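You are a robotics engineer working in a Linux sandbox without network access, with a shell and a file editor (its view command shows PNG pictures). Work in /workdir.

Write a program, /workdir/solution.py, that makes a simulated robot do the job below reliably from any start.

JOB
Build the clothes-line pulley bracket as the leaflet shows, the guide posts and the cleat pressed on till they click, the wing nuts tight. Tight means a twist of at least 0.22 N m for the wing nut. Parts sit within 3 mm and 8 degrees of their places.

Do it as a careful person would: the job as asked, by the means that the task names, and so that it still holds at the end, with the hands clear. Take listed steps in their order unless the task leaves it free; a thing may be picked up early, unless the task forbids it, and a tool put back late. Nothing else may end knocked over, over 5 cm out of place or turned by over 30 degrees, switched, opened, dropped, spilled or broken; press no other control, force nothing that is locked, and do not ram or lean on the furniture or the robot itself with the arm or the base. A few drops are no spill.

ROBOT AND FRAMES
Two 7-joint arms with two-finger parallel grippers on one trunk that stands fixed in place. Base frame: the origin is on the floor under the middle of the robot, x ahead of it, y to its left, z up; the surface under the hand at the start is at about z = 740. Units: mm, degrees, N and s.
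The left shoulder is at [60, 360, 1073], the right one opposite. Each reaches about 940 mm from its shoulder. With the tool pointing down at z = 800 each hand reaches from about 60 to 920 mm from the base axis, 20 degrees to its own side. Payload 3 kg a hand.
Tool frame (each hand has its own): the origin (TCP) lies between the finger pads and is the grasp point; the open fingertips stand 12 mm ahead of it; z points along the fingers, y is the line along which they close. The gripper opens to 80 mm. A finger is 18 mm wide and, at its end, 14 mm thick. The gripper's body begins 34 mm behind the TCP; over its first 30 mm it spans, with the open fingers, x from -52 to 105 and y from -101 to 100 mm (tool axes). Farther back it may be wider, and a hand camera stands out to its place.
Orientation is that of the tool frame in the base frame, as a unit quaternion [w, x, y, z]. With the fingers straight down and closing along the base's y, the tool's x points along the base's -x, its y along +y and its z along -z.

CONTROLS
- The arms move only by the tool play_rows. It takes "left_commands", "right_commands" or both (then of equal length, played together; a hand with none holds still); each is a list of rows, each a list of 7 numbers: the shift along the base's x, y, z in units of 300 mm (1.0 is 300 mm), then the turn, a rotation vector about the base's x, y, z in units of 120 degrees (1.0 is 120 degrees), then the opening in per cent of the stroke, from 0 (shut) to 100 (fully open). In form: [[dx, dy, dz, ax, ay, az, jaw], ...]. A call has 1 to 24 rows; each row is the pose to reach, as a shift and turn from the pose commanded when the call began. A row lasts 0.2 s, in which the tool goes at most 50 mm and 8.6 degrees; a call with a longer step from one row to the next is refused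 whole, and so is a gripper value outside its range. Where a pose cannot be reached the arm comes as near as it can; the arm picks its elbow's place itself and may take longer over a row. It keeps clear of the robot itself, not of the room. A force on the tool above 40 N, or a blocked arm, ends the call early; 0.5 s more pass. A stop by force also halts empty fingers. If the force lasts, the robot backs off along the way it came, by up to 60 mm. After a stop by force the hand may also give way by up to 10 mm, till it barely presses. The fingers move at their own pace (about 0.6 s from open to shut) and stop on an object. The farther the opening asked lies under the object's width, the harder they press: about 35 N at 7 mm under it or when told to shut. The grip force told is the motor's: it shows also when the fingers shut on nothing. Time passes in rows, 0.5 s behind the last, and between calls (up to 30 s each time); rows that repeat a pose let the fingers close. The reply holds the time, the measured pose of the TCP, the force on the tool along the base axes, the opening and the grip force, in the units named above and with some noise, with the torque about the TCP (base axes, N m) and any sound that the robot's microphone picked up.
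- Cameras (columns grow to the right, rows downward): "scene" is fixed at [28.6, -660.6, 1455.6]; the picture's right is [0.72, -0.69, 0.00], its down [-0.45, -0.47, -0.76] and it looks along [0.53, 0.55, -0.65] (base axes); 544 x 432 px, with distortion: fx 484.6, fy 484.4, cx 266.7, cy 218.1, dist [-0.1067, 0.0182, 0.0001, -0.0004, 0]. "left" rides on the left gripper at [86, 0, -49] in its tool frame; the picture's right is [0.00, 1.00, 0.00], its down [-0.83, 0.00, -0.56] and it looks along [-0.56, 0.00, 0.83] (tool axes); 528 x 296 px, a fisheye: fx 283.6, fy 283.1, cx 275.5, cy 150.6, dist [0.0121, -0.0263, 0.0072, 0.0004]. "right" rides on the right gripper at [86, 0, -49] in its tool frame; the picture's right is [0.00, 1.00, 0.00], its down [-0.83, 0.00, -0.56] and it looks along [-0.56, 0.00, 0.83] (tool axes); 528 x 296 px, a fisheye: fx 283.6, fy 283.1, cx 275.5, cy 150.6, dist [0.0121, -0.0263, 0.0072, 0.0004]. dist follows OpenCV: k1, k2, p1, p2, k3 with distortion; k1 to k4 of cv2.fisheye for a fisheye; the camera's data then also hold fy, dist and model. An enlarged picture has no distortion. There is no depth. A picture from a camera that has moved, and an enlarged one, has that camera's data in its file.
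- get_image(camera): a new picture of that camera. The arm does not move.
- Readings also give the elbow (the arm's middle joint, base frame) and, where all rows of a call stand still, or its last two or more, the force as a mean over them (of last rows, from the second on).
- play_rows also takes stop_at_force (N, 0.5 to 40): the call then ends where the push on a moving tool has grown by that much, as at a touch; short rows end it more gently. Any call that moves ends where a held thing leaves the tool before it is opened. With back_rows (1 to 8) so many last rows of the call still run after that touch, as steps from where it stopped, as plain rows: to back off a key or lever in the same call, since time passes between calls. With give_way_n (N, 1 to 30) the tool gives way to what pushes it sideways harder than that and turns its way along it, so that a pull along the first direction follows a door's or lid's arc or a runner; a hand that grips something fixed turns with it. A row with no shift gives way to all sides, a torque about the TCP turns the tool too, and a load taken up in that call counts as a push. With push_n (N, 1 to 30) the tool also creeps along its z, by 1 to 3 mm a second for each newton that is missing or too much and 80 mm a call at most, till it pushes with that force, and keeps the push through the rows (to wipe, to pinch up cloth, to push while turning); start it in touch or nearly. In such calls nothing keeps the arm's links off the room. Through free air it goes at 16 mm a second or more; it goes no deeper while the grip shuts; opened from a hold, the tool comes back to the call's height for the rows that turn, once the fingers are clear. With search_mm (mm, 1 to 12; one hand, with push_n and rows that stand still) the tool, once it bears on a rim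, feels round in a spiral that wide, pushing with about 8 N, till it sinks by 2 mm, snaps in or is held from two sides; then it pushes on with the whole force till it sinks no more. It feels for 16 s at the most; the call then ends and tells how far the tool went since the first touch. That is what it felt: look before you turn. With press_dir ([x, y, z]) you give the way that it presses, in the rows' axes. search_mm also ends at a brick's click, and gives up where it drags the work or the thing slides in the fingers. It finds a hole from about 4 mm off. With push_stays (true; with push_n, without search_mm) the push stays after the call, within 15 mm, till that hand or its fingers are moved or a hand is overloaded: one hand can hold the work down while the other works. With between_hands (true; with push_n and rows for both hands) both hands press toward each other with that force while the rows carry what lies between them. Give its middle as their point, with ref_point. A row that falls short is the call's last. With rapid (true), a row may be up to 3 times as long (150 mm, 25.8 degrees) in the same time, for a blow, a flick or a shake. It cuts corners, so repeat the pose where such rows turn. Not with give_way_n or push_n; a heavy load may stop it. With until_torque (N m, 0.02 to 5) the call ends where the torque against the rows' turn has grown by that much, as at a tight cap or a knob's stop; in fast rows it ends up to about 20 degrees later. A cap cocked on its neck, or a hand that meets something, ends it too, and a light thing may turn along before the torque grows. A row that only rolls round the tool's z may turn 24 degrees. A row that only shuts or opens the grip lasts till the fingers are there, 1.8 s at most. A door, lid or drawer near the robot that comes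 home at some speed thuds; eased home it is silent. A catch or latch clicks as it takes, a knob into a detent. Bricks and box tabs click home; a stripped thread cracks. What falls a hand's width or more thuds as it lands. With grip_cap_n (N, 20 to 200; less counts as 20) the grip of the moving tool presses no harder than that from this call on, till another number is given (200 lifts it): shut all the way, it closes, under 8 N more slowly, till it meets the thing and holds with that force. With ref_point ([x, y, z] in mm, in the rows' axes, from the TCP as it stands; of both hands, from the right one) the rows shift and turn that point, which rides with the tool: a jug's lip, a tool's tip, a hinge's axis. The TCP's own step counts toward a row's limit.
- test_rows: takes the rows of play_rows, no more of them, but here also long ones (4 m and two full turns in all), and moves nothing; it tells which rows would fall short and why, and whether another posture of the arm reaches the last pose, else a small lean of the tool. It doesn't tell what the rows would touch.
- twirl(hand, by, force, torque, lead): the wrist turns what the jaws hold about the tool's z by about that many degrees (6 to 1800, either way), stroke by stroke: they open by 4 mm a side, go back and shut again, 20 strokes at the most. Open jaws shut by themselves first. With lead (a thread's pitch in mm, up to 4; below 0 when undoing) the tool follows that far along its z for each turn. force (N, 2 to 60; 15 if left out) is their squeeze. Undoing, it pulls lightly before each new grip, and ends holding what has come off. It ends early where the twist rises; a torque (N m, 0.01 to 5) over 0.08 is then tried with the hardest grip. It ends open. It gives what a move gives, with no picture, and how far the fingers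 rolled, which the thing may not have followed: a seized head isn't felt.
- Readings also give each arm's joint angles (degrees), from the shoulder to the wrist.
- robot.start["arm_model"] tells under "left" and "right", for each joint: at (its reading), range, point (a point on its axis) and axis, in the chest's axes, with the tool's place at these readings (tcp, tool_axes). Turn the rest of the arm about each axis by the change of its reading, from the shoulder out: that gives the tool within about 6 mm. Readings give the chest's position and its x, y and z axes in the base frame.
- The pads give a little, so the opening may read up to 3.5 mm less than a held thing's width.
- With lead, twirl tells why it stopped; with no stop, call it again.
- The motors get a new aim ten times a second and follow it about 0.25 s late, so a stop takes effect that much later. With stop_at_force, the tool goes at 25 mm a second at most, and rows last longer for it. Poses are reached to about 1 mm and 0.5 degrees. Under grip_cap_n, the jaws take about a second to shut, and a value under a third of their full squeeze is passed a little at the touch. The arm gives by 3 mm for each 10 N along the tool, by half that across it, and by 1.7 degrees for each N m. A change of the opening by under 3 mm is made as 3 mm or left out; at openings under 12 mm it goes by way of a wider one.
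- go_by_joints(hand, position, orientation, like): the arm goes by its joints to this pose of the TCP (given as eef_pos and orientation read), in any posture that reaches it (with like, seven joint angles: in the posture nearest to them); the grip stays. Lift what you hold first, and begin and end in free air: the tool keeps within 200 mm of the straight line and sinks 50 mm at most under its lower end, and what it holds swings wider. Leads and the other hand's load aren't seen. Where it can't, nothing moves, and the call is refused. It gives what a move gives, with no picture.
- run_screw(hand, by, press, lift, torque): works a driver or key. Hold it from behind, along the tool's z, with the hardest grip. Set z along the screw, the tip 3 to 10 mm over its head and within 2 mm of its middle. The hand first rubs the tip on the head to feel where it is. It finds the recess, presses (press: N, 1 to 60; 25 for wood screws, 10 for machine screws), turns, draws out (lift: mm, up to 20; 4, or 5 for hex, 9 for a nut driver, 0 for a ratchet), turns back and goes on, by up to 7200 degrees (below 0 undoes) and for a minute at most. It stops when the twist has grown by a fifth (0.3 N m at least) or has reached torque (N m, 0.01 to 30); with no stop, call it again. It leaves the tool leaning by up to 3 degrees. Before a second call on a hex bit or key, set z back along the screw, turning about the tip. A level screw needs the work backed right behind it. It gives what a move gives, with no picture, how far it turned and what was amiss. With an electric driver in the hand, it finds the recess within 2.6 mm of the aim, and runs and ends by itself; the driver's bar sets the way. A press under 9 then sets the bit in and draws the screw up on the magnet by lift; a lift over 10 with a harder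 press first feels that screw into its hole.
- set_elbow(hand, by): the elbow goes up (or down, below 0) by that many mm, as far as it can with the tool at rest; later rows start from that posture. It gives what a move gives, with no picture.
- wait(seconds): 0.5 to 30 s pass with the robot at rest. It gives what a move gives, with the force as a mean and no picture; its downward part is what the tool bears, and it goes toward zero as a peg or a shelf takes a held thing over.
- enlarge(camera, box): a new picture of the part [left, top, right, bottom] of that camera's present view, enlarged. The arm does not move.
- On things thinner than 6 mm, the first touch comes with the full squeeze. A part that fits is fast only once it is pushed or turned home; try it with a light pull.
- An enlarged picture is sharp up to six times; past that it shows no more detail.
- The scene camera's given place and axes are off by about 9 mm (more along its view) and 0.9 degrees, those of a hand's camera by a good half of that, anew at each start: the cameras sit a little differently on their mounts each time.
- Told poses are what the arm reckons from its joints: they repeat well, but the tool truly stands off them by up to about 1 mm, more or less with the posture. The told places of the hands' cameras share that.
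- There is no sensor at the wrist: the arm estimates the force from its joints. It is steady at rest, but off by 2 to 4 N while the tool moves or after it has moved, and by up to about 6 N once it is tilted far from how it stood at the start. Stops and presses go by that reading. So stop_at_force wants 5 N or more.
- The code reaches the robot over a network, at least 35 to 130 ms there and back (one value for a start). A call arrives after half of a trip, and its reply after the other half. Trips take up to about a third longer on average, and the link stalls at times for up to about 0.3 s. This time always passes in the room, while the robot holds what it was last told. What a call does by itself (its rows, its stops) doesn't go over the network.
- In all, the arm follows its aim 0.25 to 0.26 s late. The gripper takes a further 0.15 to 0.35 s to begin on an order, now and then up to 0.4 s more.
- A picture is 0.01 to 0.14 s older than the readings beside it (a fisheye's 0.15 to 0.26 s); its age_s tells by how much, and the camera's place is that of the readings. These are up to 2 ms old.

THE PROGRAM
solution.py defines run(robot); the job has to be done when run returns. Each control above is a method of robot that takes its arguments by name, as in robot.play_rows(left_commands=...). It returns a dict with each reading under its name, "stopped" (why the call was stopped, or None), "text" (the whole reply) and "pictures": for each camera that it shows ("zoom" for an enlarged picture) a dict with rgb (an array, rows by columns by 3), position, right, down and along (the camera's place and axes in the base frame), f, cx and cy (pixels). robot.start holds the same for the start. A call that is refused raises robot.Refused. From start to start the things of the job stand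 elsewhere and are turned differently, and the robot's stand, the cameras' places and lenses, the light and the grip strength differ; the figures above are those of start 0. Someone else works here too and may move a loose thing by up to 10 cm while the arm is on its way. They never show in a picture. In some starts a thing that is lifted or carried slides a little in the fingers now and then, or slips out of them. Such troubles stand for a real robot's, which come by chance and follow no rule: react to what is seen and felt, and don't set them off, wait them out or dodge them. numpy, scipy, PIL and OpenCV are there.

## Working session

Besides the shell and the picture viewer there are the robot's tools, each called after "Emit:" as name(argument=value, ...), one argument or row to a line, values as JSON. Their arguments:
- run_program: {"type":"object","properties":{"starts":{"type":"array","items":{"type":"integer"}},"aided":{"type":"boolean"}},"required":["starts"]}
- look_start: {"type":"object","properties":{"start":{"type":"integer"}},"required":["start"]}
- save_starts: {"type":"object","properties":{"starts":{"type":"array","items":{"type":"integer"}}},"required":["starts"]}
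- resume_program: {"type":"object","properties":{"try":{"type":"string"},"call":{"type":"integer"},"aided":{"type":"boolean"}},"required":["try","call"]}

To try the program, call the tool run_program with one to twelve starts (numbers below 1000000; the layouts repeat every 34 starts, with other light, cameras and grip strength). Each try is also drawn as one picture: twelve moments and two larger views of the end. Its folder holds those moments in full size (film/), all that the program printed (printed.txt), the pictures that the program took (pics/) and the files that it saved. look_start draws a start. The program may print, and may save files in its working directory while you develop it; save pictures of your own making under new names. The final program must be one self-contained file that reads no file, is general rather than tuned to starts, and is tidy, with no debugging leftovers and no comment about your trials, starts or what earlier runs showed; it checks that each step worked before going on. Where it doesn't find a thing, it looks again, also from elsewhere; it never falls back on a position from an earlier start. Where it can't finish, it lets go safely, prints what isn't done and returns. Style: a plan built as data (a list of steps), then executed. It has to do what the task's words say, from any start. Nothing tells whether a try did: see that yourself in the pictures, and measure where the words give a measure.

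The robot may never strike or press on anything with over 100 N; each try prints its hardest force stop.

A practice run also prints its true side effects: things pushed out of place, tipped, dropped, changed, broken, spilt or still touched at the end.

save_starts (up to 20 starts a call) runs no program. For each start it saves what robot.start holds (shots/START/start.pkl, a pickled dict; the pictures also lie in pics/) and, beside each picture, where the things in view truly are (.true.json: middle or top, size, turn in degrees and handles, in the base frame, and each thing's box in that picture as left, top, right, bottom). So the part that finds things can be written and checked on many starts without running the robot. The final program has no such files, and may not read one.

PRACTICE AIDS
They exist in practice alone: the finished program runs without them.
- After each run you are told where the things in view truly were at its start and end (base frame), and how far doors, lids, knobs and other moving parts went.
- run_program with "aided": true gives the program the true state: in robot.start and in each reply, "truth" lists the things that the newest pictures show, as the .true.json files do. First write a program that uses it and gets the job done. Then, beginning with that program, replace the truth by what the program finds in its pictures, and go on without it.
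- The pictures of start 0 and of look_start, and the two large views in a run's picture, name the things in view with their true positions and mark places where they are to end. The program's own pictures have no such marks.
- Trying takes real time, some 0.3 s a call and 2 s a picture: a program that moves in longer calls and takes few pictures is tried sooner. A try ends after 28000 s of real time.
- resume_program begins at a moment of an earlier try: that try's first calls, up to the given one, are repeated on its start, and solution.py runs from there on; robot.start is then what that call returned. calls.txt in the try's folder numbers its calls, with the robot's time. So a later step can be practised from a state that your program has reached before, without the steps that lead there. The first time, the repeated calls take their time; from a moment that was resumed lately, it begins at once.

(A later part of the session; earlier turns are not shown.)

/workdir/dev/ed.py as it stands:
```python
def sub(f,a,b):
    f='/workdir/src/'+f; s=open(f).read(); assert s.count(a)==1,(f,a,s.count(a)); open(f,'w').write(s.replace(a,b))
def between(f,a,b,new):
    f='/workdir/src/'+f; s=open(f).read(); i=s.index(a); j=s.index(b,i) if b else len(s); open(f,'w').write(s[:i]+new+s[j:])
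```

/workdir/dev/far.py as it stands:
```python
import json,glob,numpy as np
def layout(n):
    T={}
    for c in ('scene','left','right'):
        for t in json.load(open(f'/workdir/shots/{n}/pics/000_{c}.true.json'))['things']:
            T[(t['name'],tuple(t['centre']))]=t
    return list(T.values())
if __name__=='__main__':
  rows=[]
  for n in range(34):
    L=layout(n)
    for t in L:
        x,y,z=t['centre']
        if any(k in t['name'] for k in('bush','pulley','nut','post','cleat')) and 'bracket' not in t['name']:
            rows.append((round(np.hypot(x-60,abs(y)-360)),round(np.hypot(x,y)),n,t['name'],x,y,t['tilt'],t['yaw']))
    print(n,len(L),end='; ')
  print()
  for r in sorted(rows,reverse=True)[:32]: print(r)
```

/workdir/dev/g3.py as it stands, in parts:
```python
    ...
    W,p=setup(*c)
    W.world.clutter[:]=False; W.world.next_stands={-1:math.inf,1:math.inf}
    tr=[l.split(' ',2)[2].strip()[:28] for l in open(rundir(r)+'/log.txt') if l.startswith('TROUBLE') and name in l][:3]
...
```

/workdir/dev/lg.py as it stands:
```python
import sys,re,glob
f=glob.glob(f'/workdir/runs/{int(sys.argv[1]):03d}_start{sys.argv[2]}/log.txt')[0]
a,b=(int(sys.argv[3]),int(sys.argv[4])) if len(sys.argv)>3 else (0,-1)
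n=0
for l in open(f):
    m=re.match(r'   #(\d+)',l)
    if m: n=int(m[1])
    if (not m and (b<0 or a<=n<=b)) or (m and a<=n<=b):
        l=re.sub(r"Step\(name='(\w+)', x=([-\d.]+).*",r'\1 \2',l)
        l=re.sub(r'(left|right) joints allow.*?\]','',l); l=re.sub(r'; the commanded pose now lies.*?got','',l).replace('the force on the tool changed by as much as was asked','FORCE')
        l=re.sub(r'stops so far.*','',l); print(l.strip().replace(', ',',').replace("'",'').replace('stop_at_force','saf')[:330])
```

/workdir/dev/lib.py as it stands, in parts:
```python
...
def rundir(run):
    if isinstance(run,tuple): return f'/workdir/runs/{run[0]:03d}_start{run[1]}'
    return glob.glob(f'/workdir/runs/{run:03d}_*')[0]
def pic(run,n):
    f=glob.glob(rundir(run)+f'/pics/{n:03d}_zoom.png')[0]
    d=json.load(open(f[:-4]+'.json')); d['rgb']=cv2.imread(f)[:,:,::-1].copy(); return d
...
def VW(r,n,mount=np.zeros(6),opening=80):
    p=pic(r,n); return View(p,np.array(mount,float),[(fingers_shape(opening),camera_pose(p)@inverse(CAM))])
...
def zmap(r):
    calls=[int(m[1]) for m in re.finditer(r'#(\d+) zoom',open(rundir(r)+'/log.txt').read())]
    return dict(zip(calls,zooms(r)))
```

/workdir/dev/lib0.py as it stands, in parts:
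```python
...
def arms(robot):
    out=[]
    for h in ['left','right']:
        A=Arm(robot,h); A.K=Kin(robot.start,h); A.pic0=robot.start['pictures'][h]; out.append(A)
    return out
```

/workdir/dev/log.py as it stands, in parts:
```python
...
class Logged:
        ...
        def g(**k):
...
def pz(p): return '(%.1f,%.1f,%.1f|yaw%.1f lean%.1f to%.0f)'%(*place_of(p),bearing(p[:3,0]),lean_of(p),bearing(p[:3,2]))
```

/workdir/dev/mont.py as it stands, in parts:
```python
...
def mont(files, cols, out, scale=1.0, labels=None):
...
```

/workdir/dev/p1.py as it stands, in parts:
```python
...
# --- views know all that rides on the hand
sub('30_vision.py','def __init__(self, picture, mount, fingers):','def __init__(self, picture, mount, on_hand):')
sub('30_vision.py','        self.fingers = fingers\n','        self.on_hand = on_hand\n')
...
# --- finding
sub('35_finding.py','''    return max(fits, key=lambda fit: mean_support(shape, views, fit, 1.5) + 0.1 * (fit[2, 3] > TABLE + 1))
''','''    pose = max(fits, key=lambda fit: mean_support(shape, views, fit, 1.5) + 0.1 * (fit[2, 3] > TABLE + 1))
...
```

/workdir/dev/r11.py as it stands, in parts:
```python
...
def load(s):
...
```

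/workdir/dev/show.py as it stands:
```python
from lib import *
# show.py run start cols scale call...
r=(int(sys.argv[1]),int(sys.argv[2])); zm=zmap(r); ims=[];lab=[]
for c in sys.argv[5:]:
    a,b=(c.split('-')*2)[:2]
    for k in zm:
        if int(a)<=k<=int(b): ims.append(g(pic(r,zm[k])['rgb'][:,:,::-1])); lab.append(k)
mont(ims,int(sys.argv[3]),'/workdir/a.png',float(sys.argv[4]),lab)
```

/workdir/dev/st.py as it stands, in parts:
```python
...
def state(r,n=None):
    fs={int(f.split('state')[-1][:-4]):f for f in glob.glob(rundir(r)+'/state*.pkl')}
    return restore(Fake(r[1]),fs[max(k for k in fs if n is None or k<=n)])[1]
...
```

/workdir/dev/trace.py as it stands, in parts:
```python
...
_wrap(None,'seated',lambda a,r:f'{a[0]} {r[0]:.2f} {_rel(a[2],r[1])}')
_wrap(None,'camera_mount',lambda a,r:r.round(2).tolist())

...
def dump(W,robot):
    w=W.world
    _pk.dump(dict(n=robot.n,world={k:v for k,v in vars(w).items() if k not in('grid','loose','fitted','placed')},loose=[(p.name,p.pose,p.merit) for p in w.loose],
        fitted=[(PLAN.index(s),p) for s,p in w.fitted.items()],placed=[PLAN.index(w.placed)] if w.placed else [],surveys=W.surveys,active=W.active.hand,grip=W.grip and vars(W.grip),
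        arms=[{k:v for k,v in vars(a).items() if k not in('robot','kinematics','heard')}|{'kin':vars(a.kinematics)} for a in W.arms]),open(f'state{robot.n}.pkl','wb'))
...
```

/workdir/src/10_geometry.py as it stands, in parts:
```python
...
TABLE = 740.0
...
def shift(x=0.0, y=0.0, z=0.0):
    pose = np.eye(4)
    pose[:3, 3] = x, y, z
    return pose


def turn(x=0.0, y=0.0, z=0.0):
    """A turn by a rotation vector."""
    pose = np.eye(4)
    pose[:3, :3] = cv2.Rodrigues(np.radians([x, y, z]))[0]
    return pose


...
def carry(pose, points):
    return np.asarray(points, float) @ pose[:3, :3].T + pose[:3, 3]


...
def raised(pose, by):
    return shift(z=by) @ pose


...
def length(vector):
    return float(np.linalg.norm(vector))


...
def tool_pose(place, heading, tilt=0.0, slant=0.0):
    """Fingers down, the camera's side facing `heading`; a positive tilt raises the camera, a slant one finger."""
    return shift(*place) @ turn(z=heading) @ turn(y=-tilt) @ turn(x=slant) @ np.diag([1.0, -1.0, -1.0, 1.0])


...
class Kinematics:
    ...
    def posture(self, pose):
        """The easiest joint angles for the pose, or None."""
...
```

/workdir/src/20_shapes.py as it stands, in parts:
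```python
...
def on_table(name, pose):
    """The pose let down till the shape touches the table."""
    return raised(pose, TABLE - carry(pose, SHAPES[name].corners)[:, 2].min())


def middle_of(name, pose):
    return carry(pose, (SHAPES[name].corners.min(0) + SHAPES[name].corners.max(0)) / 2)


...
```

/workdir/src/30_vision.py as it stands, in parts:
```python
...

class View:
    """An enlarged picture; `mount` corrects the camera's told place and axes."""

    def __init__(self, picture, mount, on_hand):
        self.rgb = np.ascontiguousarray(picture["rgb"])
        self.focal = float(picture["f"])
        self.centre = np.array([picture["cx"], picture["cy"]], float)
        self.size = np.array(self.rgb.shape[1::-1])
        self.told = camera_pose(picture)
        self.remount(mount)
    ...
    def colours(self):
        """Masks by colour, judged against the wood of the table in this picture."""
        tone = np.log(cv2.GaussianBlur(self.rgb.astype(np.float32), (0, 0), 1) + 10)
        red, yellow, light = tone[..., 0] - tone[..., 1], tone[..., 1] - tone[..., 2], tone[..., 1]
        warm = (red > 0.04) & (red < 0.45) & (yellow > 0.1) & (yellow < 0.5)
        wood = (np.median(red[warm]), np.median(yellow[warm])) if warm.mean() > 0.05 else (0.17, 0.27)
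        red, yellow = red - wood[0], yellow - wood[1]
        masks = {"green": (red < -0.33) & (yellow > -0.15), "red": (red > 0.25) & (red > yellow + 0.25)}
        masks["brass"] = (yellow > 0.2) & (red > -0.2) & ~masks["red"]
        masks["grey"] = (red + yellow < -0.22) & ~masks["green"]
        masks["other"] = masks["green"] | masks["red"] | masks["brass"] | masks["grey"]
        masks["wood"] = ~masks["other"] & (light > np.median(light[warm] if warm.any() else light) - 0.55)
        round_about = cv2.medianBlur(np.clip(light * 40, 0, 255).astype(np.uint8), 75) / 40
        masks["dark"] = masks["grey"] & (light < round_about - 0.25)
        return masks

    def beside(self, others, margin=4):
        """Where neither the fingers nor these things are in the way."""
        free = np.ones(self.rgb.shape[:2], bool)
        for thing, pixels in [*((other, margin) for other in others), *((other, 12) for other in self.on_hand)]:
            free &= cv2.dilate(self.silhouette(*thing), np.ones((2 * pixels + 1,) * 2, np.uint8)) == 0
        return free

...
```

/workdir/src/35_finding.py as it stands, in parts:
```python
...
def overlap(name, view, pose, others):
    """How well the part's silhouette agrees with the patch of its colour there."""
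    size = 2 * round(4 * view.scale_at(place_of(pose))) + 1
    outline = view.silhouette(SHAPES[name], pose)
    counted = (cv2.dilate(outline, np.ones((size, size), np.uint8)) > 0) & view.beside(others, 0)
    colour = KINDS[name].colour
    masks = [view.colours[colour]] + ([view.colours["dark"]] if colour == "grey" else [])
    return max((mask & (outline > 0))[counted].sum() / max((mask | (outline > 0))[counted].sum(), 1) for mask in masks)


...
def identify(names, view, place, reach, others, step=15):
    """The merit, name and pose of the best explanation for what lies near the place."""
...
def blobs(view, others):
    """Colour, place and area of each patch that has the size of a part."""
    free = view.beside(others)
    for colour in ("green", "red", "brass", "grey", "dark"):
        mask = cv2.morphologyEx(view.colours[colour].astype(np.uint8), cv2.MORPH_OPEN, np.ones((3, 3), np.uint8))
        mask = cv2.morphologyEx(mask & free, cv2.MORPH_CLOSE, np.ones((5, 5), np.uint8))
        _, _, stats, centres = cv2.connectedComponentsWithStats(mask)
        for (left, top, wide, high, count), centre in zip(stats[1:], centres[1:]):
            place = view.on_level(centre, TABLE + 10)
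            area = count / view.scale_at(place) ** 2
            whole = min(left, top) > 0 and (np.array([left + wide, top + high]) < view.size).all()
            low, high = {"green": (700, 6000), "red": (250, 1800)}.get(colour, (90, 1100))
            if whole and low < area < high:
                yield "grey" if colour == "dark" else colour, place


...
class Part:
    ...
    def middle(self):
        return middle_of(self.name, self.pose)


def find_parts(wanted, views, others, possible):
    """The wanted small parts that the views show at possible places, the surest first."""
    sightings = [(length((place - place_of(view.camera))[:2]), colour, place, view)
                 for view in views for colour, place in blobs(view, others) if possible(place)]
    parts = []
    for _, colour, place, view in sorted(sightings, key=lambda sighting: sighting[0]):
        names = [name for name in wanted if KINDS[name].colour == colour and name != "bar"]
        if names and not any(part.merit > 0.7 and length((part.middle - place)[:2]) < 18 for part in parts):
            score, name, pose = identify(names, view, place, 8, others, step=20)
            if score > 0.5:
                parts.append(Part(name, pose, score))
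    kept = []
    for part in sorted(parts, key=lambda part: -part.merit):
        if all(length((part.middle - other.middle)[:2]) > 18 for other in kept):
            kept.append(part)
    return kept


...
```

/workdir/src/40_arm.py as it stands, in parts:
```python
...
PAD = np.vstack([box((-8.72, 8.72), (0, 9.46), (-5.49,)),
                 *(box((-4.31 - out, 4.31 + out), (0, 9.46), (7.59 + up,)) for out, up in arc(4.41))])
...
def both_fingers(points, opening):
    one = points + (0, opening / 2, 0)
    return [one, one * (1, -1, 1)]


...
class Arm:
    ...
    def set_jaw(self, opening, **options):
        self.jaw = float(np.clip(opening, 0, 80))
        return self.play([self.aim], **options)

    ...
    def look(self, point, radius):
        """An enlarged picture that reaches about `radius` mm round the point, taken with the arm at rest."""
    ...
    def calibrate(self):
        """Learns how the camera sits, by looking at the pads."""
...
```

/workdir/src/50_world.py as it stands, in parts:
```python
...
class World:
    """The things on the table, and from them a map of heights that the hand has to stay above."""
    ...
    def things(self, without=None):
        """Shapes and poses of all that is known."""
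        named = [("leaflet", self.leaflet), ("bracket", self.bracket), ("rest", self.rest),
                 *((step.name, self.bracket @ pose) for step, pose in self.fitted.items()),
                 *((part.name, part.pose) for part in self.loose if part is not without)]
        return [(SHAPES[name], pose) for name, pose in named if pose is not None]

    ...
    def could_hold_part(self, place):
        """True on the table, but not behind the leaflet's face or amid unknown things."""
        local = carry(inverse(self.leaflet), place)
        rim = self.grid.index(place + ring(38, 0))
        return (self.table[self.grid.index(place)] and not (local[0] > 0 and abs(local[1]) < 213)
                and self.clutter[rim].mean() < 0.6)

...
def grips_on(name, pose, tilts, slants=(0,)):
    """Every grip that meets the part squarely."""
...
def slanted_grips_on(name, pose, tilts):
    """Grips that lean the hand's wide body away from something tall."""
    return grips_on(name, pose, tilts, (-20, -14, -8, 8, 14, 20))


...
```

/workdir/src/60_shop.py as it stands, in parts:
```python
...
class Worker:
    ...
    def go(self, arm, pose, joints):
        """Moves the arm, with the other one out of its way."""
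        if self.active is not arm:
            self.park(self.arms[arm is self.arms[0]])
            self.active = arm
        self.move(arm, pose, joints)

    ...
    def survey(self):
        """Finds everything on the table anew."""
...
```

```bash
cd /workdir/dev; python3 lg.py 035 148 | grep -n "survey\|TROUBLE\|measure nut\|pick.*nut\|^put\|STEP nut" | cut -c1-250 | head -50
```

```text
3:survey (588.6,-32.3,740.0|yaw-94.0 lean0.0 to0) bar:1.00@699,20/0 pulley:0.96@729,363/0 pulley:0.94@511,221/0 bush:0.92@519,-340/0 post:0.90@576,204/90 post:0.90@665,252/90 pulley:0.90@767,272/0 pulley:0.86@805,413/0 bush:0.85@803,-28/0 nut:0.83@76
8:put (454.9,99.0,747.0|yaw150.0 lean90.0 to60)
12:put (411.9,108.1,740.0|yaw0.0 lean0.0 to0)
29:put (489.6,-21.1,747.0|yaw-150.0 lean90.0 to120)
33:put (412.0,108.5,740.0|yaw0.0 lean0.0 to0)
50:put (603.5,313.2,747.0|yaw180.0 lean90.0 to90)
54:put (484.3,347.7,740.0|yaw0.0 lean0.0 to0)
71:put (483.8,-11.5,740.0|yaw0.0 lean0.0 to0)
171:STEP nut -120.0 call 580 t 742.5
172:measure nut True 0.84 (720.4,-175.5,748.4|yaw-8.6 lean90.0 to-99)
173:measure nut True 0.87 (720.9,-176.9,748.4|yaw-8.6 lean90.0 to-99)
174:pick right nut tilt -14 w=38.4
175:put (411.1,-179.7,740.0|yaw120.0 lean0.0 to0)
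176:measure nut True 0.74 (414.0,-177.4,740.0|yaw120.5 lean0.0 to0)
177:measure nut True 0.76 (417.8,-177.2,740.0|yaw120.6 lean0.0 to0)
178:pick left nut tilt 0 w=38.4
264:STEP nut -40.0 call 792 t 1032.2
265:measure nut True 0.85 (755.1,-258.0,748.4|yaw56.3 lean90.0 to-34)
266:measure nut True 0.87 (756.6,-258.8,748.4|yaw56.2 lean90.0 to-34)
267:pick right nut tilt -14 w=38.4
268:put (484.0,-299.9,740.0|yaw90.0 lean0.0 to0)
269:measure nut True 0.76 (487.6,-299.7,740.0|yaw90.0 lean0.0 to0)
270:measure nut True 0.75 (487.5,-299.8,740.0|yaw90.0 lean0.0 to0)
271:pick right nut tilt 0 w=38.4
365:STEP nut 40.0 call 1004 t 1314.6
366:measure nut True 0.89 (813.0,-331.8,748.4|yaw179.3 lean90.0 to89)
367:measure nut True 0.90 (813.9,-330.8,748.4|yaw178.7 lean90.0 to89)
368:pick right nut tilt -14 w=38.6
369:put (483.8,-299.6,740.0|yaw90.0 lean0.0 to0)
370:measure nut True 0.76 (488.1,-299.6,740.0|yaw89.8 lean0.0 to0)
371:measure nut True 0.75 (488.0,-299.7,740.0|yaw89.8 lean0.0 to0)
372:pick right nut tilt 0 w=38.4
432:STEP nut 120.0 call 1182 t 1567.0
433:measure nut True 0.86 (907.4,-390.6,748.4|yaw-90.7 lean90.0 to179)
434:measure nut True 0.87 (907.5,-390.4,748.4|yaw-90.5 lean90.0 to180)
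435:TROUBLE 1194 the fingers did not get the nut
436:survey (589.0,-35.2,740.0|yaw-94.4 lean0.6 to-145) cleat:0.85@688,-290/90 nut:0.70@988,-405/120 nut:0.60@1097,-243/0
437:STEP nut 120.0 call 1216 t 1606.4
438:measure nut True 0.86 (1000.9,-407.2,752.4|yaw-94.2 lean120.0 to176)
439:TROUBLE 1220 no hand can take the nut
440:survey (588.5,-34.8,740.0|yaw-94.3 lean0.6 to-145) cleat:0.87@688,-290/90 nut:0.76@989,-407/120
441:STEP nut 120.0 call 1241 t 1641.9
442:measure nut True 0.87 (1000.8,-407.2,752.4|yaw-94.4 lean120.0 to176)
443:TROUBLE 1245 no hand can take the nut
444:survey (588.8,-34.9,740.0|yaw-94.3 lean0.6 to-145) cleat:0.87@688,-290/90 nut:0.73@988,-405/120 cleat:0.55@1065,215/90 cleat:0.55@1070,261/90
445:STEP nut 120.0 call 1266 t 1673.9
446:measure nut True 0.87 (1000.5,-407.2,752.4|yaw-94.6 lean120.0 to175)
447:TROUBLE 1270 no hand can take the nut
448:survey (588.8,-35.0,740.0|yaw-94.3 lean0.6 to-145) cleat:0.86@688,-291/90 nut:0.75@988,-405/120 cleat:0.56@1059,202/180 cleat:0.56@1076,248/90
449:STEP nut 120.0 call 1291 t 1705.8
```

```bash
cd /workdir/dev; awk '/^#1183 /,/^#1196 /' ../runs/035_start148/log.txt | cut -c1-230; python3 show.py 35 148 3 .6 1183-1220 >/dev/null; python3 - <<'E'
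from st import *
r=(35,148); zm=zmap(r); print([c for c in zm if 1182<c<1221])
mont([pic(r,zm[c])['rgb'][:,:,::-1].copy() for c in zm if 1182<c<1195 or c==1220],3,'/workdir/a.png',.6)
E
```

```text
[1186, 1189, 1199, 1200, 1204, 1205, 1210, 1211, 1215, 1216, 1220]
```

View /workdir/a.png

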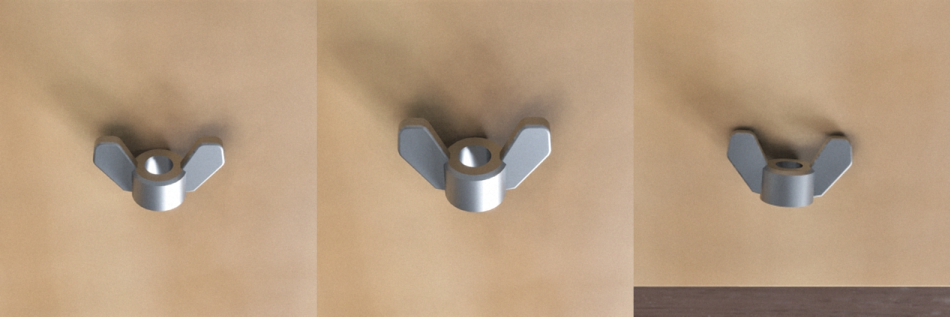

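```bash
cd /workdir/dev; grep -a -A22 "^STEP nut 120.0 call 1182" ../runs/035_start148/log.txt | cut -c1-230
```

```text
STEP nut 120.0 call 1182 t 1567.0
   #1183 1570.2 r play1  p=[587.6, -75.9, 890.1] F=[-1.4, -0.5, 2.0] M=-0.17 w=50.4 g=0.2  stops so far: 1, the hardest at 48 N
   #1184 1573.3 r go_b  p=[814.3, -387.5, 889.7] F=[0.3, 2.1, 2.5] M=-0.17 w=50.4 g=0.2  stops so far: 1, the hardest at 48 N
   #1185 1574.3 r wait {'seconds': 0.5} p=[814.4, -387.3, 889.8] F=[0.2, 2.1, 1.9] M=-0.15 w=50.4 g=0.0  stops so far: 1, the hardest at 48 N
   #1186 zoom right
measure nut True 0.86 (907.4,-390.6,748.4|yaw-90.7 lean90.0 to179)
   #1187 1576.5 r go_b  p=[886.6, -390.5, 890.0] F=[-1.1, -1.9, 3.3] M=0.23 w=50.4 g=0.1  stops so far: 1, the hardest at 48 N
   #1188 1577.6 r wait {'seconds': 0.5} p=[886.5, -390.4, 890.0] F=[-0.7, -1.4, 2.9] M=0.22 w=50.4 g=0.0  stops so far: 1, the hardest at 48 N
   #1189 zoom right
measure nut True 0.87 (907.5,-390.4,748.4|yaw-90.5 lean90.0 to180)
   #1190 1579.1 r play1  p=[886.5, -390.5, 890.0] F=[-0.8, -1.3, 2.8] M=0.22 w=54.5 g=0.1  stops so far: 1, the hardest at 48 N
   #1191 1580.4 r play4  p=[886.1, -389.8, 779.6] F=[0.5, -0.7, 3.4] M=0.06 w=54.5 g=0.0  stops so far: 1, the hardest at 48 N
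   #1192 1583.0 r play10 {'stop_at_force': 7.0} p=[886.6, -390.3, 756.2] F=[-0.8, 0.3, 4.2] M=0.17 w=54.5 g=0.1  stops so far: 1, the hardest at 48 N
   #1193 1584.5 r play1  p=[886.6, -390.2, 755.8] F=[-0.7, -0.1, 3.5] M=0.13 w=0.0 g=30.2  stops so far: 1, the hardest at 48 N
   #1194 1585.9 r play1  p=[886.5, -390.2, 755.8] F=[-0.7, -0.1, 3.6] M=0.14 w=53.5 g=0.0  stops so far: 1, the hardest at 48 N
TROUBLE 1194 the fingers did not get the nut
   #1195 1587.2 r play3  p=[886.2, -390.6, 890.1] F=[0.4, 1.9, 3.0] M=-0.04 w=53.5 g=0.0  stops so far: 1, the hardest at 48 N
   #1196 1589.6 r go_b  p=[489.7, -205.0, 1110.1] F=[0.2, 0.2, 1.8] M=-0.09 w=53.5 g=0.2  stops so far: 1, the hardest at 48 N
   #1197 1590.8 r play1  p=[490.1, -205.0, 1110.4] F=[0.0, 0.1, 0.7] M=-0.08 w=79.7 g=0.1  stops so far: 1, the hardest at 48 N
   #1198 1591.8 r wait {'seconds': 0.5} p=[490.1, -204.9, 1110.3] F=[0.0, 0.1, 0.7] M=-0.09 w=79.7 g=0.1  stops so far: 1, the hardest at 48 N
   #1199 zoom right
   #1200 zoom right
   #1201 1593.3 r go_b  p=[600.3, -205.2, 1109.4] F=[0.0, 0.4, 2.7] M=-0.14 w=79.7 g=0.0  stops so far: 1, the hardest at 48 N
```

```bash
cd /workdir/dev; cat > sv.py <<'E'
from st import *
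from far import layout
def runs(pat=('023','026','029','035')):
    return [(int(p),int(d.split('start')[-1])) for p in pat for d in sorted(glob.glob(f'/workdir/runs/{p}_start*'))]
def survey_calls(r):
    out=[]; cur=[]
    for l in open(rundir(r)+'/log.txt'):
        m=re.match(r'\s*#(\d+) zoom (\w+)',l)
        if m: cur.append((int(m[1]),m[2]))
        if l.startswith('camera_mount'): cur=cur[:-3]
        if l.startswith('survey'): out.append(cur[-8:])
    return out
def survey_views(r,k=0):
    calls=survey_calls(r)[k]; W=state(r,calls[-1][0]+1); zm=zmap(r)
    return W,[VW(r,zm[c],W.arms[h=='right'].mount) for c,h in calls]
def paint(v):
    o=np.zeros_like(v.rgb)
    for k,col in dict(wood=(60,120,160),grey=(200,200,200),glare=(255,120,255),green=(0,255,0),red=(0,0,255),brass=(0,220,255),dark=(90,90,90)).items():
        if k in v.colours: o[v.colours[k]]=col
    return o
if __name__=='__main__':
    res=[]
    for r in runs():
        try: W,vs=survey_views(r)
        except Exception as e: print(r,repr(e)[:50]); continue
        s=[(v.rgb.min(2)>225).mean() for v in vs]; res.append((max(s),r,int(np.argmax(s)),getattr(W.world,'next_stands',None)))
    res.sort(reverse=True,key=lambda x:x[0])
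    print([(round(a,2),r[1],k) for a,r,k,_ in res][:30]); print({r[1]:[float(x) for x in n.values()] for _,r,_,n in res if isinstance(n,dict) and r[0]>26})
    mont([survey_views(r)[1][k].rgb[:,:,::-1].copy() for _,r,k,_ in res[:20]],5,'/workdir/a.png',.4,[str(r[1]) for _,r,_,_ in res[:20]])
E
python3 sv.py
```

```text
[(np.float64(0.19), 124, 6), (np.float64(0.17), 148, 2), (np.float64(0.15), 38, 6), (np.float64(0.15), 132, 6), (np.float64(0.13), 108, 6), (np.float64(0.13), 122, 6), (np.float64(0.12), 86, 2), (np.float64(0.11), 129, 4), (np.float64(0.11), 63, 6), (np.float64(0.11), 73, 4), (np.float64(0.11), 35, 6), (np.float64(0.1), 164, 3), (np.float64(0.1), 62, 4), (np.float64(0.1), 100, 6), (np.float64(0.09), 136, 6), (np.float64(0.06), 147, 3), (np.float64(0.05), 135, 3), (np.float64(0.05), 69, 6), (np.float64(0.05), 127, 3), (np.float64(0.05), 160, 4), (np.float64(0.04), 48, 6), (np.float64(0.04), 77, 6), (np.float64(0.03), 45, 3), (np.float64(0.03), 58, 3), (np.float64(0.03), 74, 0), (np.float64(0.03), 125, 0), (np.float64(0.02), 139, 4), (np.float64(0.02), 78, 4), (np.float64(0.02), 55, 4), (np.float64(0.02), 81, 2)]
{124: [575.0, inf], 148: [555.0, inf], 132: [615.0, inf], 108: [575.0, inf], 122: [575.0, inf], 129: [575.0, inf], 164: [615.0, inf], 136: [555.0, inf], 147: [555.0, 475.0], 135: [575.0, inf], 127: [inf, inf], 160: [575.0, inf], 125: [575.0, inf], 139: [575.0, inf], 138: [575.0, inf], 157: [635.0, inf], 115: [595.0, inf], 153: [575.0, inf], 133: [535.0, inf], 150: [555.0, inf], 118: [575.0, inf], 140: [555.0, inf], 151: [555.0, inf], 128: [575.0, inf]}
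```

View /workdir/a.png

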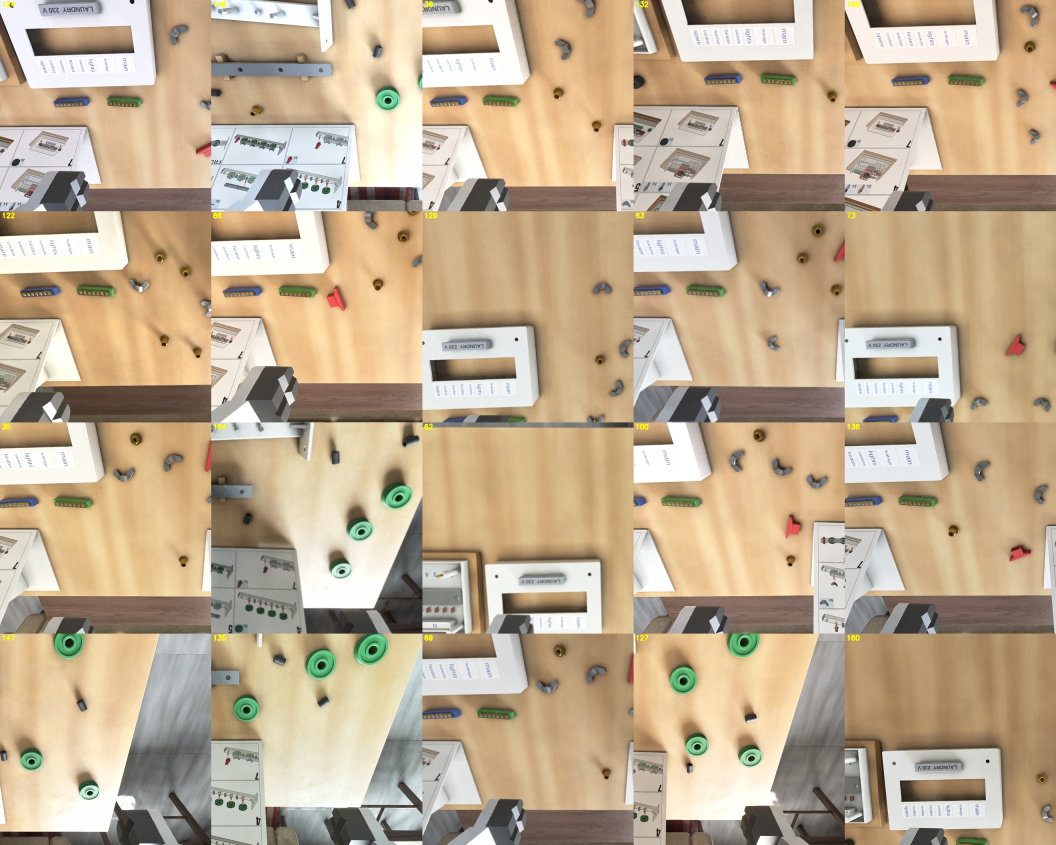

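```bash
cd /workdir/dev; cat ed.py; cp -r ../src /workdir/src_035; cat > sv2.py <<'E'
from sv import *
tag=sys.argv[1]; out={}
sel=[int(a) for a in sys.argv[2:]]
for r in runs():
    if sel and r[1] not in sel: continue
    try: W,vs=survey_views(r)
    except Exception as e: continue
    W.world=World(); W.overview=lambda vs=vs:vs; t=time.time()
    try: W.survey()
    except Trouble as e: print(r,e); continue
    w=W.world; miss=[]
    for th in layout(r[1]%34):
        nm=next((k for k in('bush','pulley','nut','post','cleat') if k in th['name'] and 'bracket' not in th['name']),None)
        if nm:
            m=max([p.merit for p in w.loose if p.name==nm and length(p.middle[:2]-th['centre'][:2])<22],default=0)
            if m<.62: miss.append(f"{nm}@{th['centre'][0]:.0f},{th['centre'][1]:.0f}:{m:.2f}")
    print(r[1],len(w.loose),[float(x) for x in w.next_stands.values()],int(w.table.sum()/250),int(w.clutter.sum()/250*10),miss,flush=True)
    out[r[1]]=(w.table*100+w.clutter*150).astype(np.uint8)[::-1,::-1]
pickle.dump(out,open(f'/tmp/sv_{tag}.pkl','wb'))
E
(python3 sv2.py old > /tmp/sv_old.txt 2>&1 &) ; sleep 20; cat /tmp/sv_old.txt
```

```text
def sub(f,a,b):
    f='/workdir/src/'+f; s=open(f).read(); assert s.count(a)==1,(f,a,s.count(a)); open(f,'w').write(s.replace(a,b))
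def between(f,a,b,new):
    f='/workdir/src/'+f; s=open(f).read(); i=s.index(a); j=s.index(b,i) if b else len(s); open(f,'w').write(s[:i]+new+s[j:])
35 19 [575.0, inf] 953 443 []
38 21 [535.0, inf] 965 384 []
```

```bash
cd /workdir/dev; python3 - <<'E'
from ed import *
sub('30_vision.py','''        masks["other"] = masks["green"] | masks["red"] | masks["brass"] | masks["grey"]
        masks["wood"] = ~masks["other"] & (light > np.median(light[warm] if warm.any() else light) - 0.55)
''','''        usual = np.median(light[warm] if warm.any() else light)
        wood = ~np.any(list(masks.values()), axis=0) & (light > usual - 0.55)
        glare = fading_into(wood, masks["grey"] & (light > usual), tone)
        masks["grey"] &= ~glare
        masks.update(other=np.any(list(masks.values()), axis=0), wood=wood | glare, glare=glare)
''')
sub('30_vision.py','''        wood = (np.median(red[warm]), np.median(yellow[warm])) if warm.mean() > 0.05 else (0.17, 0.27)
        red, yellow = red - wood[0], yellow - wood[1]
''','''        tint = (np.median(red[warm]), np.median(yellow[warm])) if warm.mean() > 0.05 else (0.17, 0.27)
        red, yellow = red - tint[0], yellow - tint[1]
''')
sub('30_vision.py','''class View:
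''','''def fading_into(wood, pale, tone):
    """The pale places that pass into the wood without an edge: they are glare on it, and not things."""
    steep = np.hypot(*np.gradient(cv2.GaussianBlur(tone, (0, 0), 1), axis=(0, 1))).max(2)
    _, labels = cv2.connectedComponents(((pale | wood) & (steep < 0.008)).astype(np.uint8), connectivity=4)
    wooden = np.bincount(labels.ravel(), wood.ravel()) > 0.15 * np.bincount(labels.ravel())
    core = cv2.erode((pale & wooden[labels] & (labels > 0)).astype(np.uint8), np.ones((3, 3), np.uint8))
    return pale & (cv2.dilate(core, np.ones((11, 11), np.uint8)) > 0)


class View:
''')
E
cat > g4.py <<'E'
from sv import *
ims=[]
for r,k,n in (((35,164),1,3),((35,164),0,2),((35,147),0,3),((35,148),0,2),((35,148),0,3),((29,127),0,3),((29,124),0,6),((29,122),0,6),((26,86),0,2),((29,135),0,2)):
    v=survey_views(r,k)[1][n]; ims+=[v.rgb[:,:,::-1].copy(),paint(v)]
mont(ims,4,'/workdir/a.png',.45)
E
python3 g4.py
```

```text
(no output)
```

View /workdir/a.png

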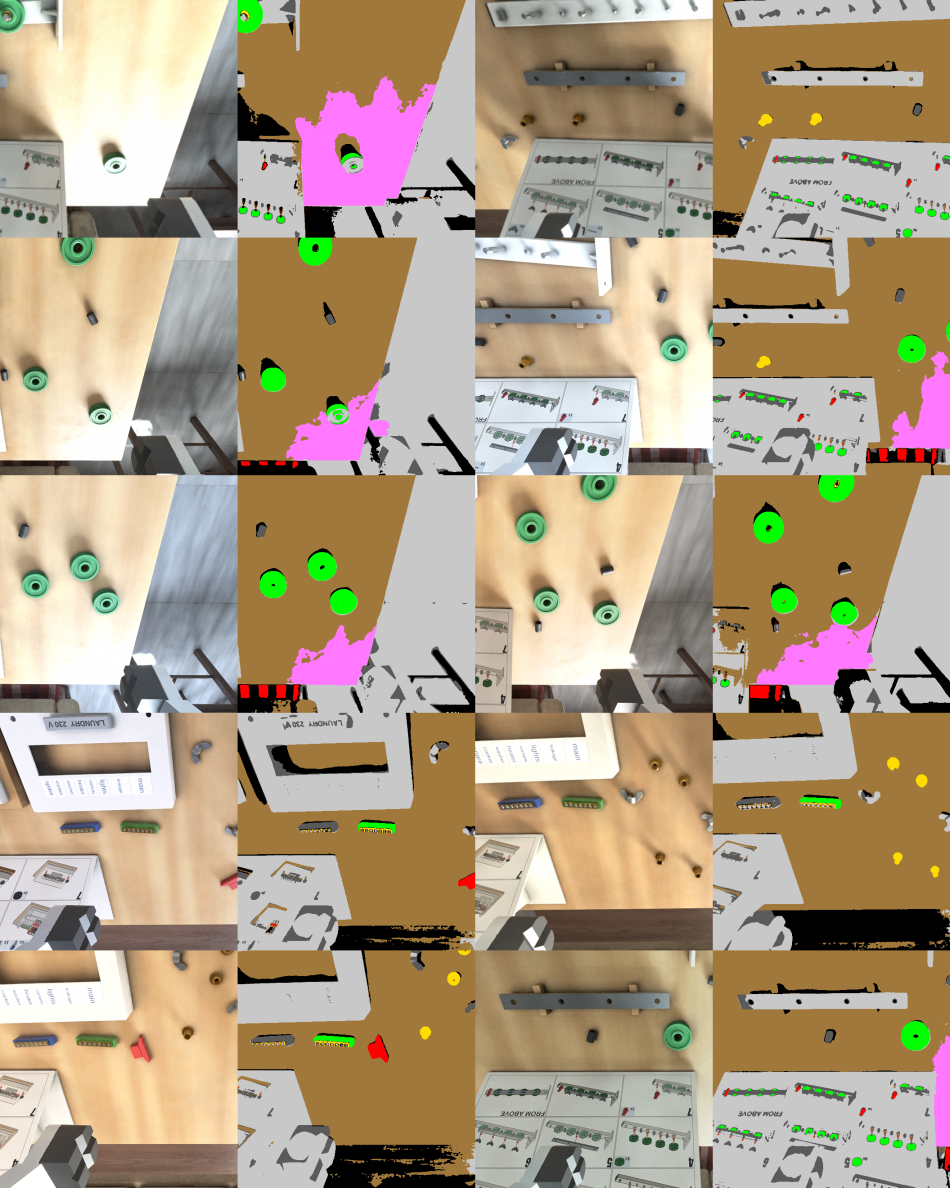

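```bash
cd /workdir/dev; python3 - <<'E'
from ed import *
sub('35_finding.py','''    """How well the part's silhouette agrees with the patch of its colour there."""''','''    """How well the part's silhouette agrees with the patch of its colour, where that is not washed out."""''')
sub('35_finding.py','''    counted = (cv2.dilate(outline, np.ones((size, size), np.uint8)) > 0) & view.beside(others, 0)
''','''    counted = (cv2.dilate(outline, np.ones((size, size), np.uint8)) > 0) & view.beside(others, 0)
    counted &= view.rgb[..., 1] < 245
''')
sub('35_finding.py','"green": (700, 6000)','"green": (250, 6000)')
sub('35_finding.py','identify(names, view, place, 8, others, step=20)','identify(names, view, place, 20 if colour == "green" else 8, others, step=20)')
sub('30_vision.py','wood=wood | glare, glare=glare)','wood=wood | glare)')
E
sleep 400; cat /tmp/sv_old.txt | cut -c1-150 | awk '$NF!="[]" || $4!="inf]"'; wc -l /tmp/sv_old.txt
```

```text
62 21 [615.0, inf] 984 881 ['nut@916,-199:0.00']
147 18 [555.0, 475.0] 888 396 []
164 20 [615.0, inf] 921 792 ['pulley@908,517:0.00']
48 /tmp/sv_old.txt
```

```bash
cd /workdir/dev; timeout 570 python3 sv2.py new > /tmp/sv_new.txt 2>&1; paste <(cut -c1-70 /tmp/sv_old.txt) <(cut -c1-70 /tmp/sv_new.txt) | awk -F'\t' '$1!=$2' | cut -c1-150
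```

```text
35 19 [575.0, inf] 953 443 []	35 21 [575.0, inf] 964 447 []
38 21 [535.0, inf] 965 384 []	38 24 [535.0, inf] 977 381 []
40 24 [555.0, inf] 996 693 []	40 26 [555.0, inf] 1007 679 []
43 18 [555.0, inf] 921 644 []	43 18 [555.0, inf] 939 575 []
45 18 [535.0, inf] 889 393 []	45 18 [535.0, inf] 904 374 []
48 20 [555.0, inf] 1035 666 []	48 21 [555.0, inf] 1044 628 []
51 18 [575.0, inf] 914 354 []	51 21 [575.0, inf] 927 356 []
55 17 [635.0, inf] 903 378 []	55 20 [635.0, inf] 920 365 []
58 22 [555.0, inf] 989 911 []	58 24 [575.0, inf] 1009 767 []
62 21 [615.0, inf] 984 881 ['nut@916,-199:0.00']	62 21 [615.0, inf] 1024 777 ['nut@916,-199:0.00']
63 18 [555.0, inf] 943 467 []	63 21 [555.0, inf] 961 463 []
66 18 [575.0, inf] 911 354 []	66 21 [575.0, inf] 923 355 []
100 18 [575.0, inf] 906 319 []	100 20 [575.0, inf] 916 319 []
69 18 [575.0, inf] 943 489 []	69 20 [575.0, inf] 951 492 []
73 18 [575.0, inf] 938 476 []	73 22 [575.0, inf] 953 481 []
74 23 [555.0, inf] 939 492 []	74 23 [555.0, inf] 942 486 []
75 18 [595.0, inf] 872 414 []	75 18 [595.0, inf] 873 414 []
76 22 [535.0, inf] 955 558 []	76 23 [535.0, inf] 958 543 []
77 18 [555.0, inf] 978 642 []	77 22 [555.0, inf] 994 631 []
78 18 [595.0, inf] 915 621 []	78 18 [595.0, inf] 925 594 []
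81 17 [595.0, inf] 839 349 []	81 17 [595.0, inf] 843 349 []
84 17 [575.0, inf] 935 624 []	84 18 [575.0, inf] 956 611 []
86 19 [595.0, inf] 925 572 []	86 21 [595.0, inf] 952 571 []
87 18 [575.0, inf] 833 321 []	87 18 [575.0, inf] 841 321 []
108 21 [575.0, inf] 1009 768 []	108 22 [575.0, inf] 1014 753 []
115 20 [595.0, inf] 921 323 []	115 21 [595.0, inf] 929 326 []
118 17 [575.0, inf] 867 451 []	118 17 [575.0, inf] 875 444 []
122 18 [575.0, inf] 917 562 []	122 18 [575.0, inf] 923 556 []
124 23 [575.0, inf] 984 500 []	124 23 [575.0, inf] 1009 456 []
125 23 [575.0, inf] 1033 679 []	125 25 [575.0, inf] 1043 631 []
127 19 [inf, inf] 958 601 []	127 20 [inf, inf] 1004 635 []
128 18 [575.0, inf] 967 744 []	128 23 [575.0, inf] 988 714 []
129 19 [575.0, inf] 949 474 []	129 21 [575.0, inf] 960 478 []
132 21 [615.0, inf] 1008 1145 []	132 21 [615.0, inf] 1068 971 []
133 18 [535.0, inf] 932 494 []	133 20 [535.0, inf] 955 489 []
135 23 [575.0, inf] 903 544 []	135 23 [575.0, inf] 945 518 []
136 19 [555.0, inf] 939 419 []	136 21 [555.0, inf] 950 423 []
138 17 [575.0, inf] 834 344 []	138 17 [575.0, inf] 840 344 []
139 23 [575.0, inf] 996 678 []	139 24 [575.0, inf] 1004 624 []
140 19 [555.0, inf] 962 470 []	140 21 [555.0, inf] 977 457 []
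147 18 [555.0, 475.0] 888 396 []	147 18 [555.0, inf] 913 375 []
148 19 [555.0, inf] 945 481 []	148 24 [555.0, inf] 969 441 []
150 21 [555.0, inf] 971 559 []	150 22 [555.0, inf] 993 550 []
151 20 [555.0, inf] 912 549 []	151 20 [555.0, inf] 928 521 []
157 17 [635.0, inf] 896 404 []	157 19 [635.0, inf] 913 384 []
160 22 [555.0, inf] 994 741 []	
164 20 [615.0, inf] 921 792 ['pulley@908,517:0.00']	
```

```bash
cd /workdir/dev; cat > g5.py <<'E'
from sv import *
old=pickle.load(open('/tmp/sv_old.pkl','rb')); ims=[]
for r in ((26,73),(29,132),(29,127),(35,164),(23,62)):
    W,vs=survey_views(r); W.world=World(); W.overview=lambda vs=vs:vs; W.survey(); w=W.world
    print(r,[f'{p.name}:{p.merit:.2f}@{p.middle[0]:.0f},{p.middle[1]:.0f}' for p in w.loose if p.merit<.7])
    ims+=[cv2.cvtColor(x,cv2.COLOR_GRAY2BGR) for x in (old[r[1]],(w.table*100+w.clutter*150).astype(np.uint8)[::-1,::-1].copy())]
    if r[1]==62:
        for v in vs[6:]: ims+=[cv2.resize(x,(900,600)) for x in (v.rgb[:,:,::-1].copy(),paint(v))]
mont(ims,4,'/workdir/a.png',.28)
E
python3 g5.py
```

```text
(26, 73) ['cleat:0.54@1018,250', 'cleat:0.53@1039,289', 'post:0.51@913,509', 'nut:0.50@1013,340']
(29, 132) ['post:0.64@509,-607', 'post:0.64@667,-610', 'post:0.60@726,-447', 'post:0.56@727,-469']
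(29, 127) ['post:0.68@735,454', 'nut:0.68@862,-290', 'cleat:0.61@1072,307', 'post:0.53@923,546', 'cleat:0.51@1074,353']
(35, 164) ['post:0.70@605,577', 'nut:0.70@839,-75', 'post:0.63@718,-611', 'post:0.61@782,-642', 'post:0.56@564,-590', 'pulley:0.56@905,517', 'post:0.55@779,-446']
(23, 62) ['post:0.63@570,-592', 'post:0.58@711,-611', 'post:0.55@780,-452']
```

View /workdir/a.png

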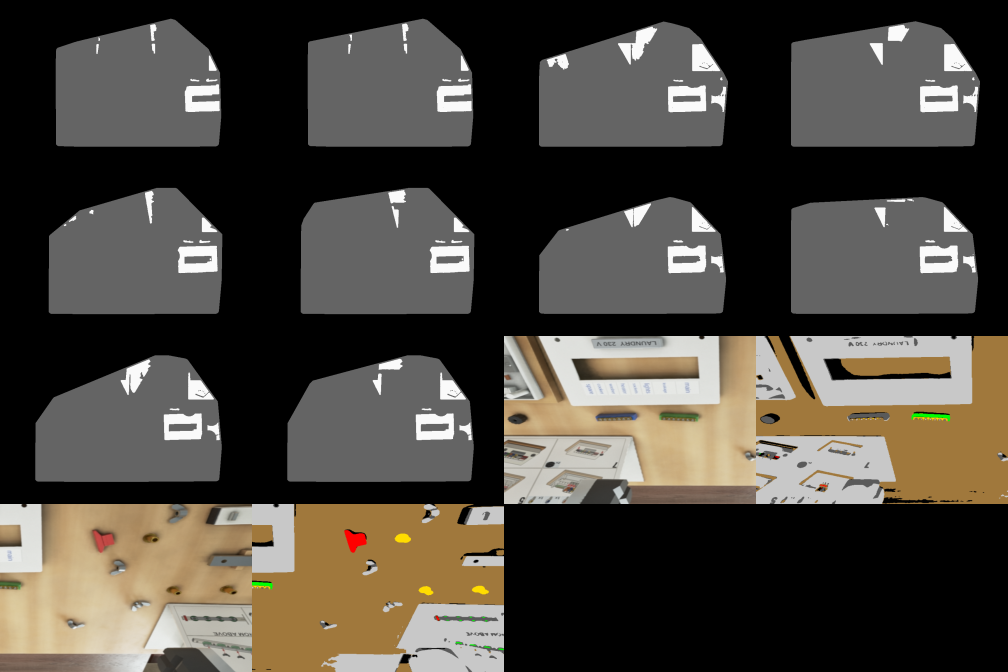

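```bash
cd /workdir/dev; python3 - <<'E'
from ed import *
between('50_world.py','def slanted_grips_on','def grip_at','''def slanted_grips_on(name, pose, tilts):
    """Grips that lean the hand's wide body away from something tall, and still get both pads down to the part."""
    def higher_pad(grip):
        return max(carry(grip.pose, pad)[:, 2].min() for pad in both_fingers(PAD, grip.span))
    grips = grips_on(name, pose, tilts, (-20, -14, -8, 8, 14, 20))
    return [grip for grip in grips if higher_pad(grip) < middle_of(name, pose)[2] + 3]


''')
between('60_shop.py','        dx, dy = ((0, 0)','        return views','''        dx, dy, steeper = ((0, 0, 0), (-40, 70, 1), (20, -70, 0), (-20, -20, 1))[self.surveys % 4]
        self.surveys += 1
        views = []
        for arm in sorted(self.arms, key=lambda arm: arm is not self.active):
            middle = 275 * arm.side + dy
            for x, tilt, far in ((530 + dx, 28, 480), (715, 12, 810) if steeper else (640 + dx, 5, 790)):
                pose = tool_pose((x, middle, 1110), 180, tilt)
                self.go(arm, pose, arm.kinematics.posture(pose))
                if not arm.mount.any():
                    arm.calibrate()
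                arm.set_jaw(80)
                views += [arm.look((far, middle + across, TABLE), 240) for across in (-165, 165)]
''')
E
cat > g6.py <<'E'
from sv import *
W,vs=survey_views((23,62)); W.world=World(); W.overview=lambda vs=vs:vs; W.survey(); w=W.world
at=np.array([916,-199,750.]); print(w.could_hold_part(at),pz(w.leaflet),[(p.name,p.middle.round(),round(p.merit,2)) for p in w.loose if length(p.middle-at)<60])
for v in vs[6:]:
    print([(k,p.round()) for k,p in blobs(v,w.things()[:3]) if length(p-at)<50],[round(identify([n],v,at,8,w.things()[:3],20)[0],2) for n in('nut','post')])
for a in W.arms:
    for dy in (70,-20):
        j=a.kinematics.posture(tool_pose((715,275*a.side+dy,1110),180,12)); print(j if j is None else j.round())
for n,p in (('pulley',np.eye(4)),('bush',np.eye(4)),('post',turn(x=90)),('nut',turn(x=90)),('cleat',turn(x=90)),('bar',shift(z=14))):
    p=on_table(n,p) if n!='bar' else raised(p,740); print(n,sorted({(g.tilt,abs(g.slant)) for g in slanted_grips_on(n,p,(0,30))}))
E
python3 g6.py
```

```text
True (845.6,189.5,740.0|yaw-1.7 lean0.0 to0) [('post', array([ 917., -205.,  747.]), np.float64(0.72))]
[('grey', array([ 915., -208.,  750.]))] [np.float64(0.71), np.float64(0.65)]
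[('grey', array([ 917., -199.,  750.])), ('grey', array([ 915., -208.,  750.]))] [np.float64(0.7), np.float64(0.75)]
[ 1. 28. -0. 72.  0. 92.  1.]
[ 8. 30.  0. 69.  2. 93.  8.]
[12. 32.  0. 65.  2. 94. 12.]
[ 5. 28.  0. 71.  1. 93.  5.]
pulley []
bush [(0, 8), (0, 14), (30, 8), (30, 14)]
post [(0, 8), (0, 14), (30, 8)]
nut [(0, 8), (30, 8)]
cleat [(0, 8), (30, 8)]
bar [(0, 8), (0, 14), (0, 20), (30, 8), (30, 14)]
```

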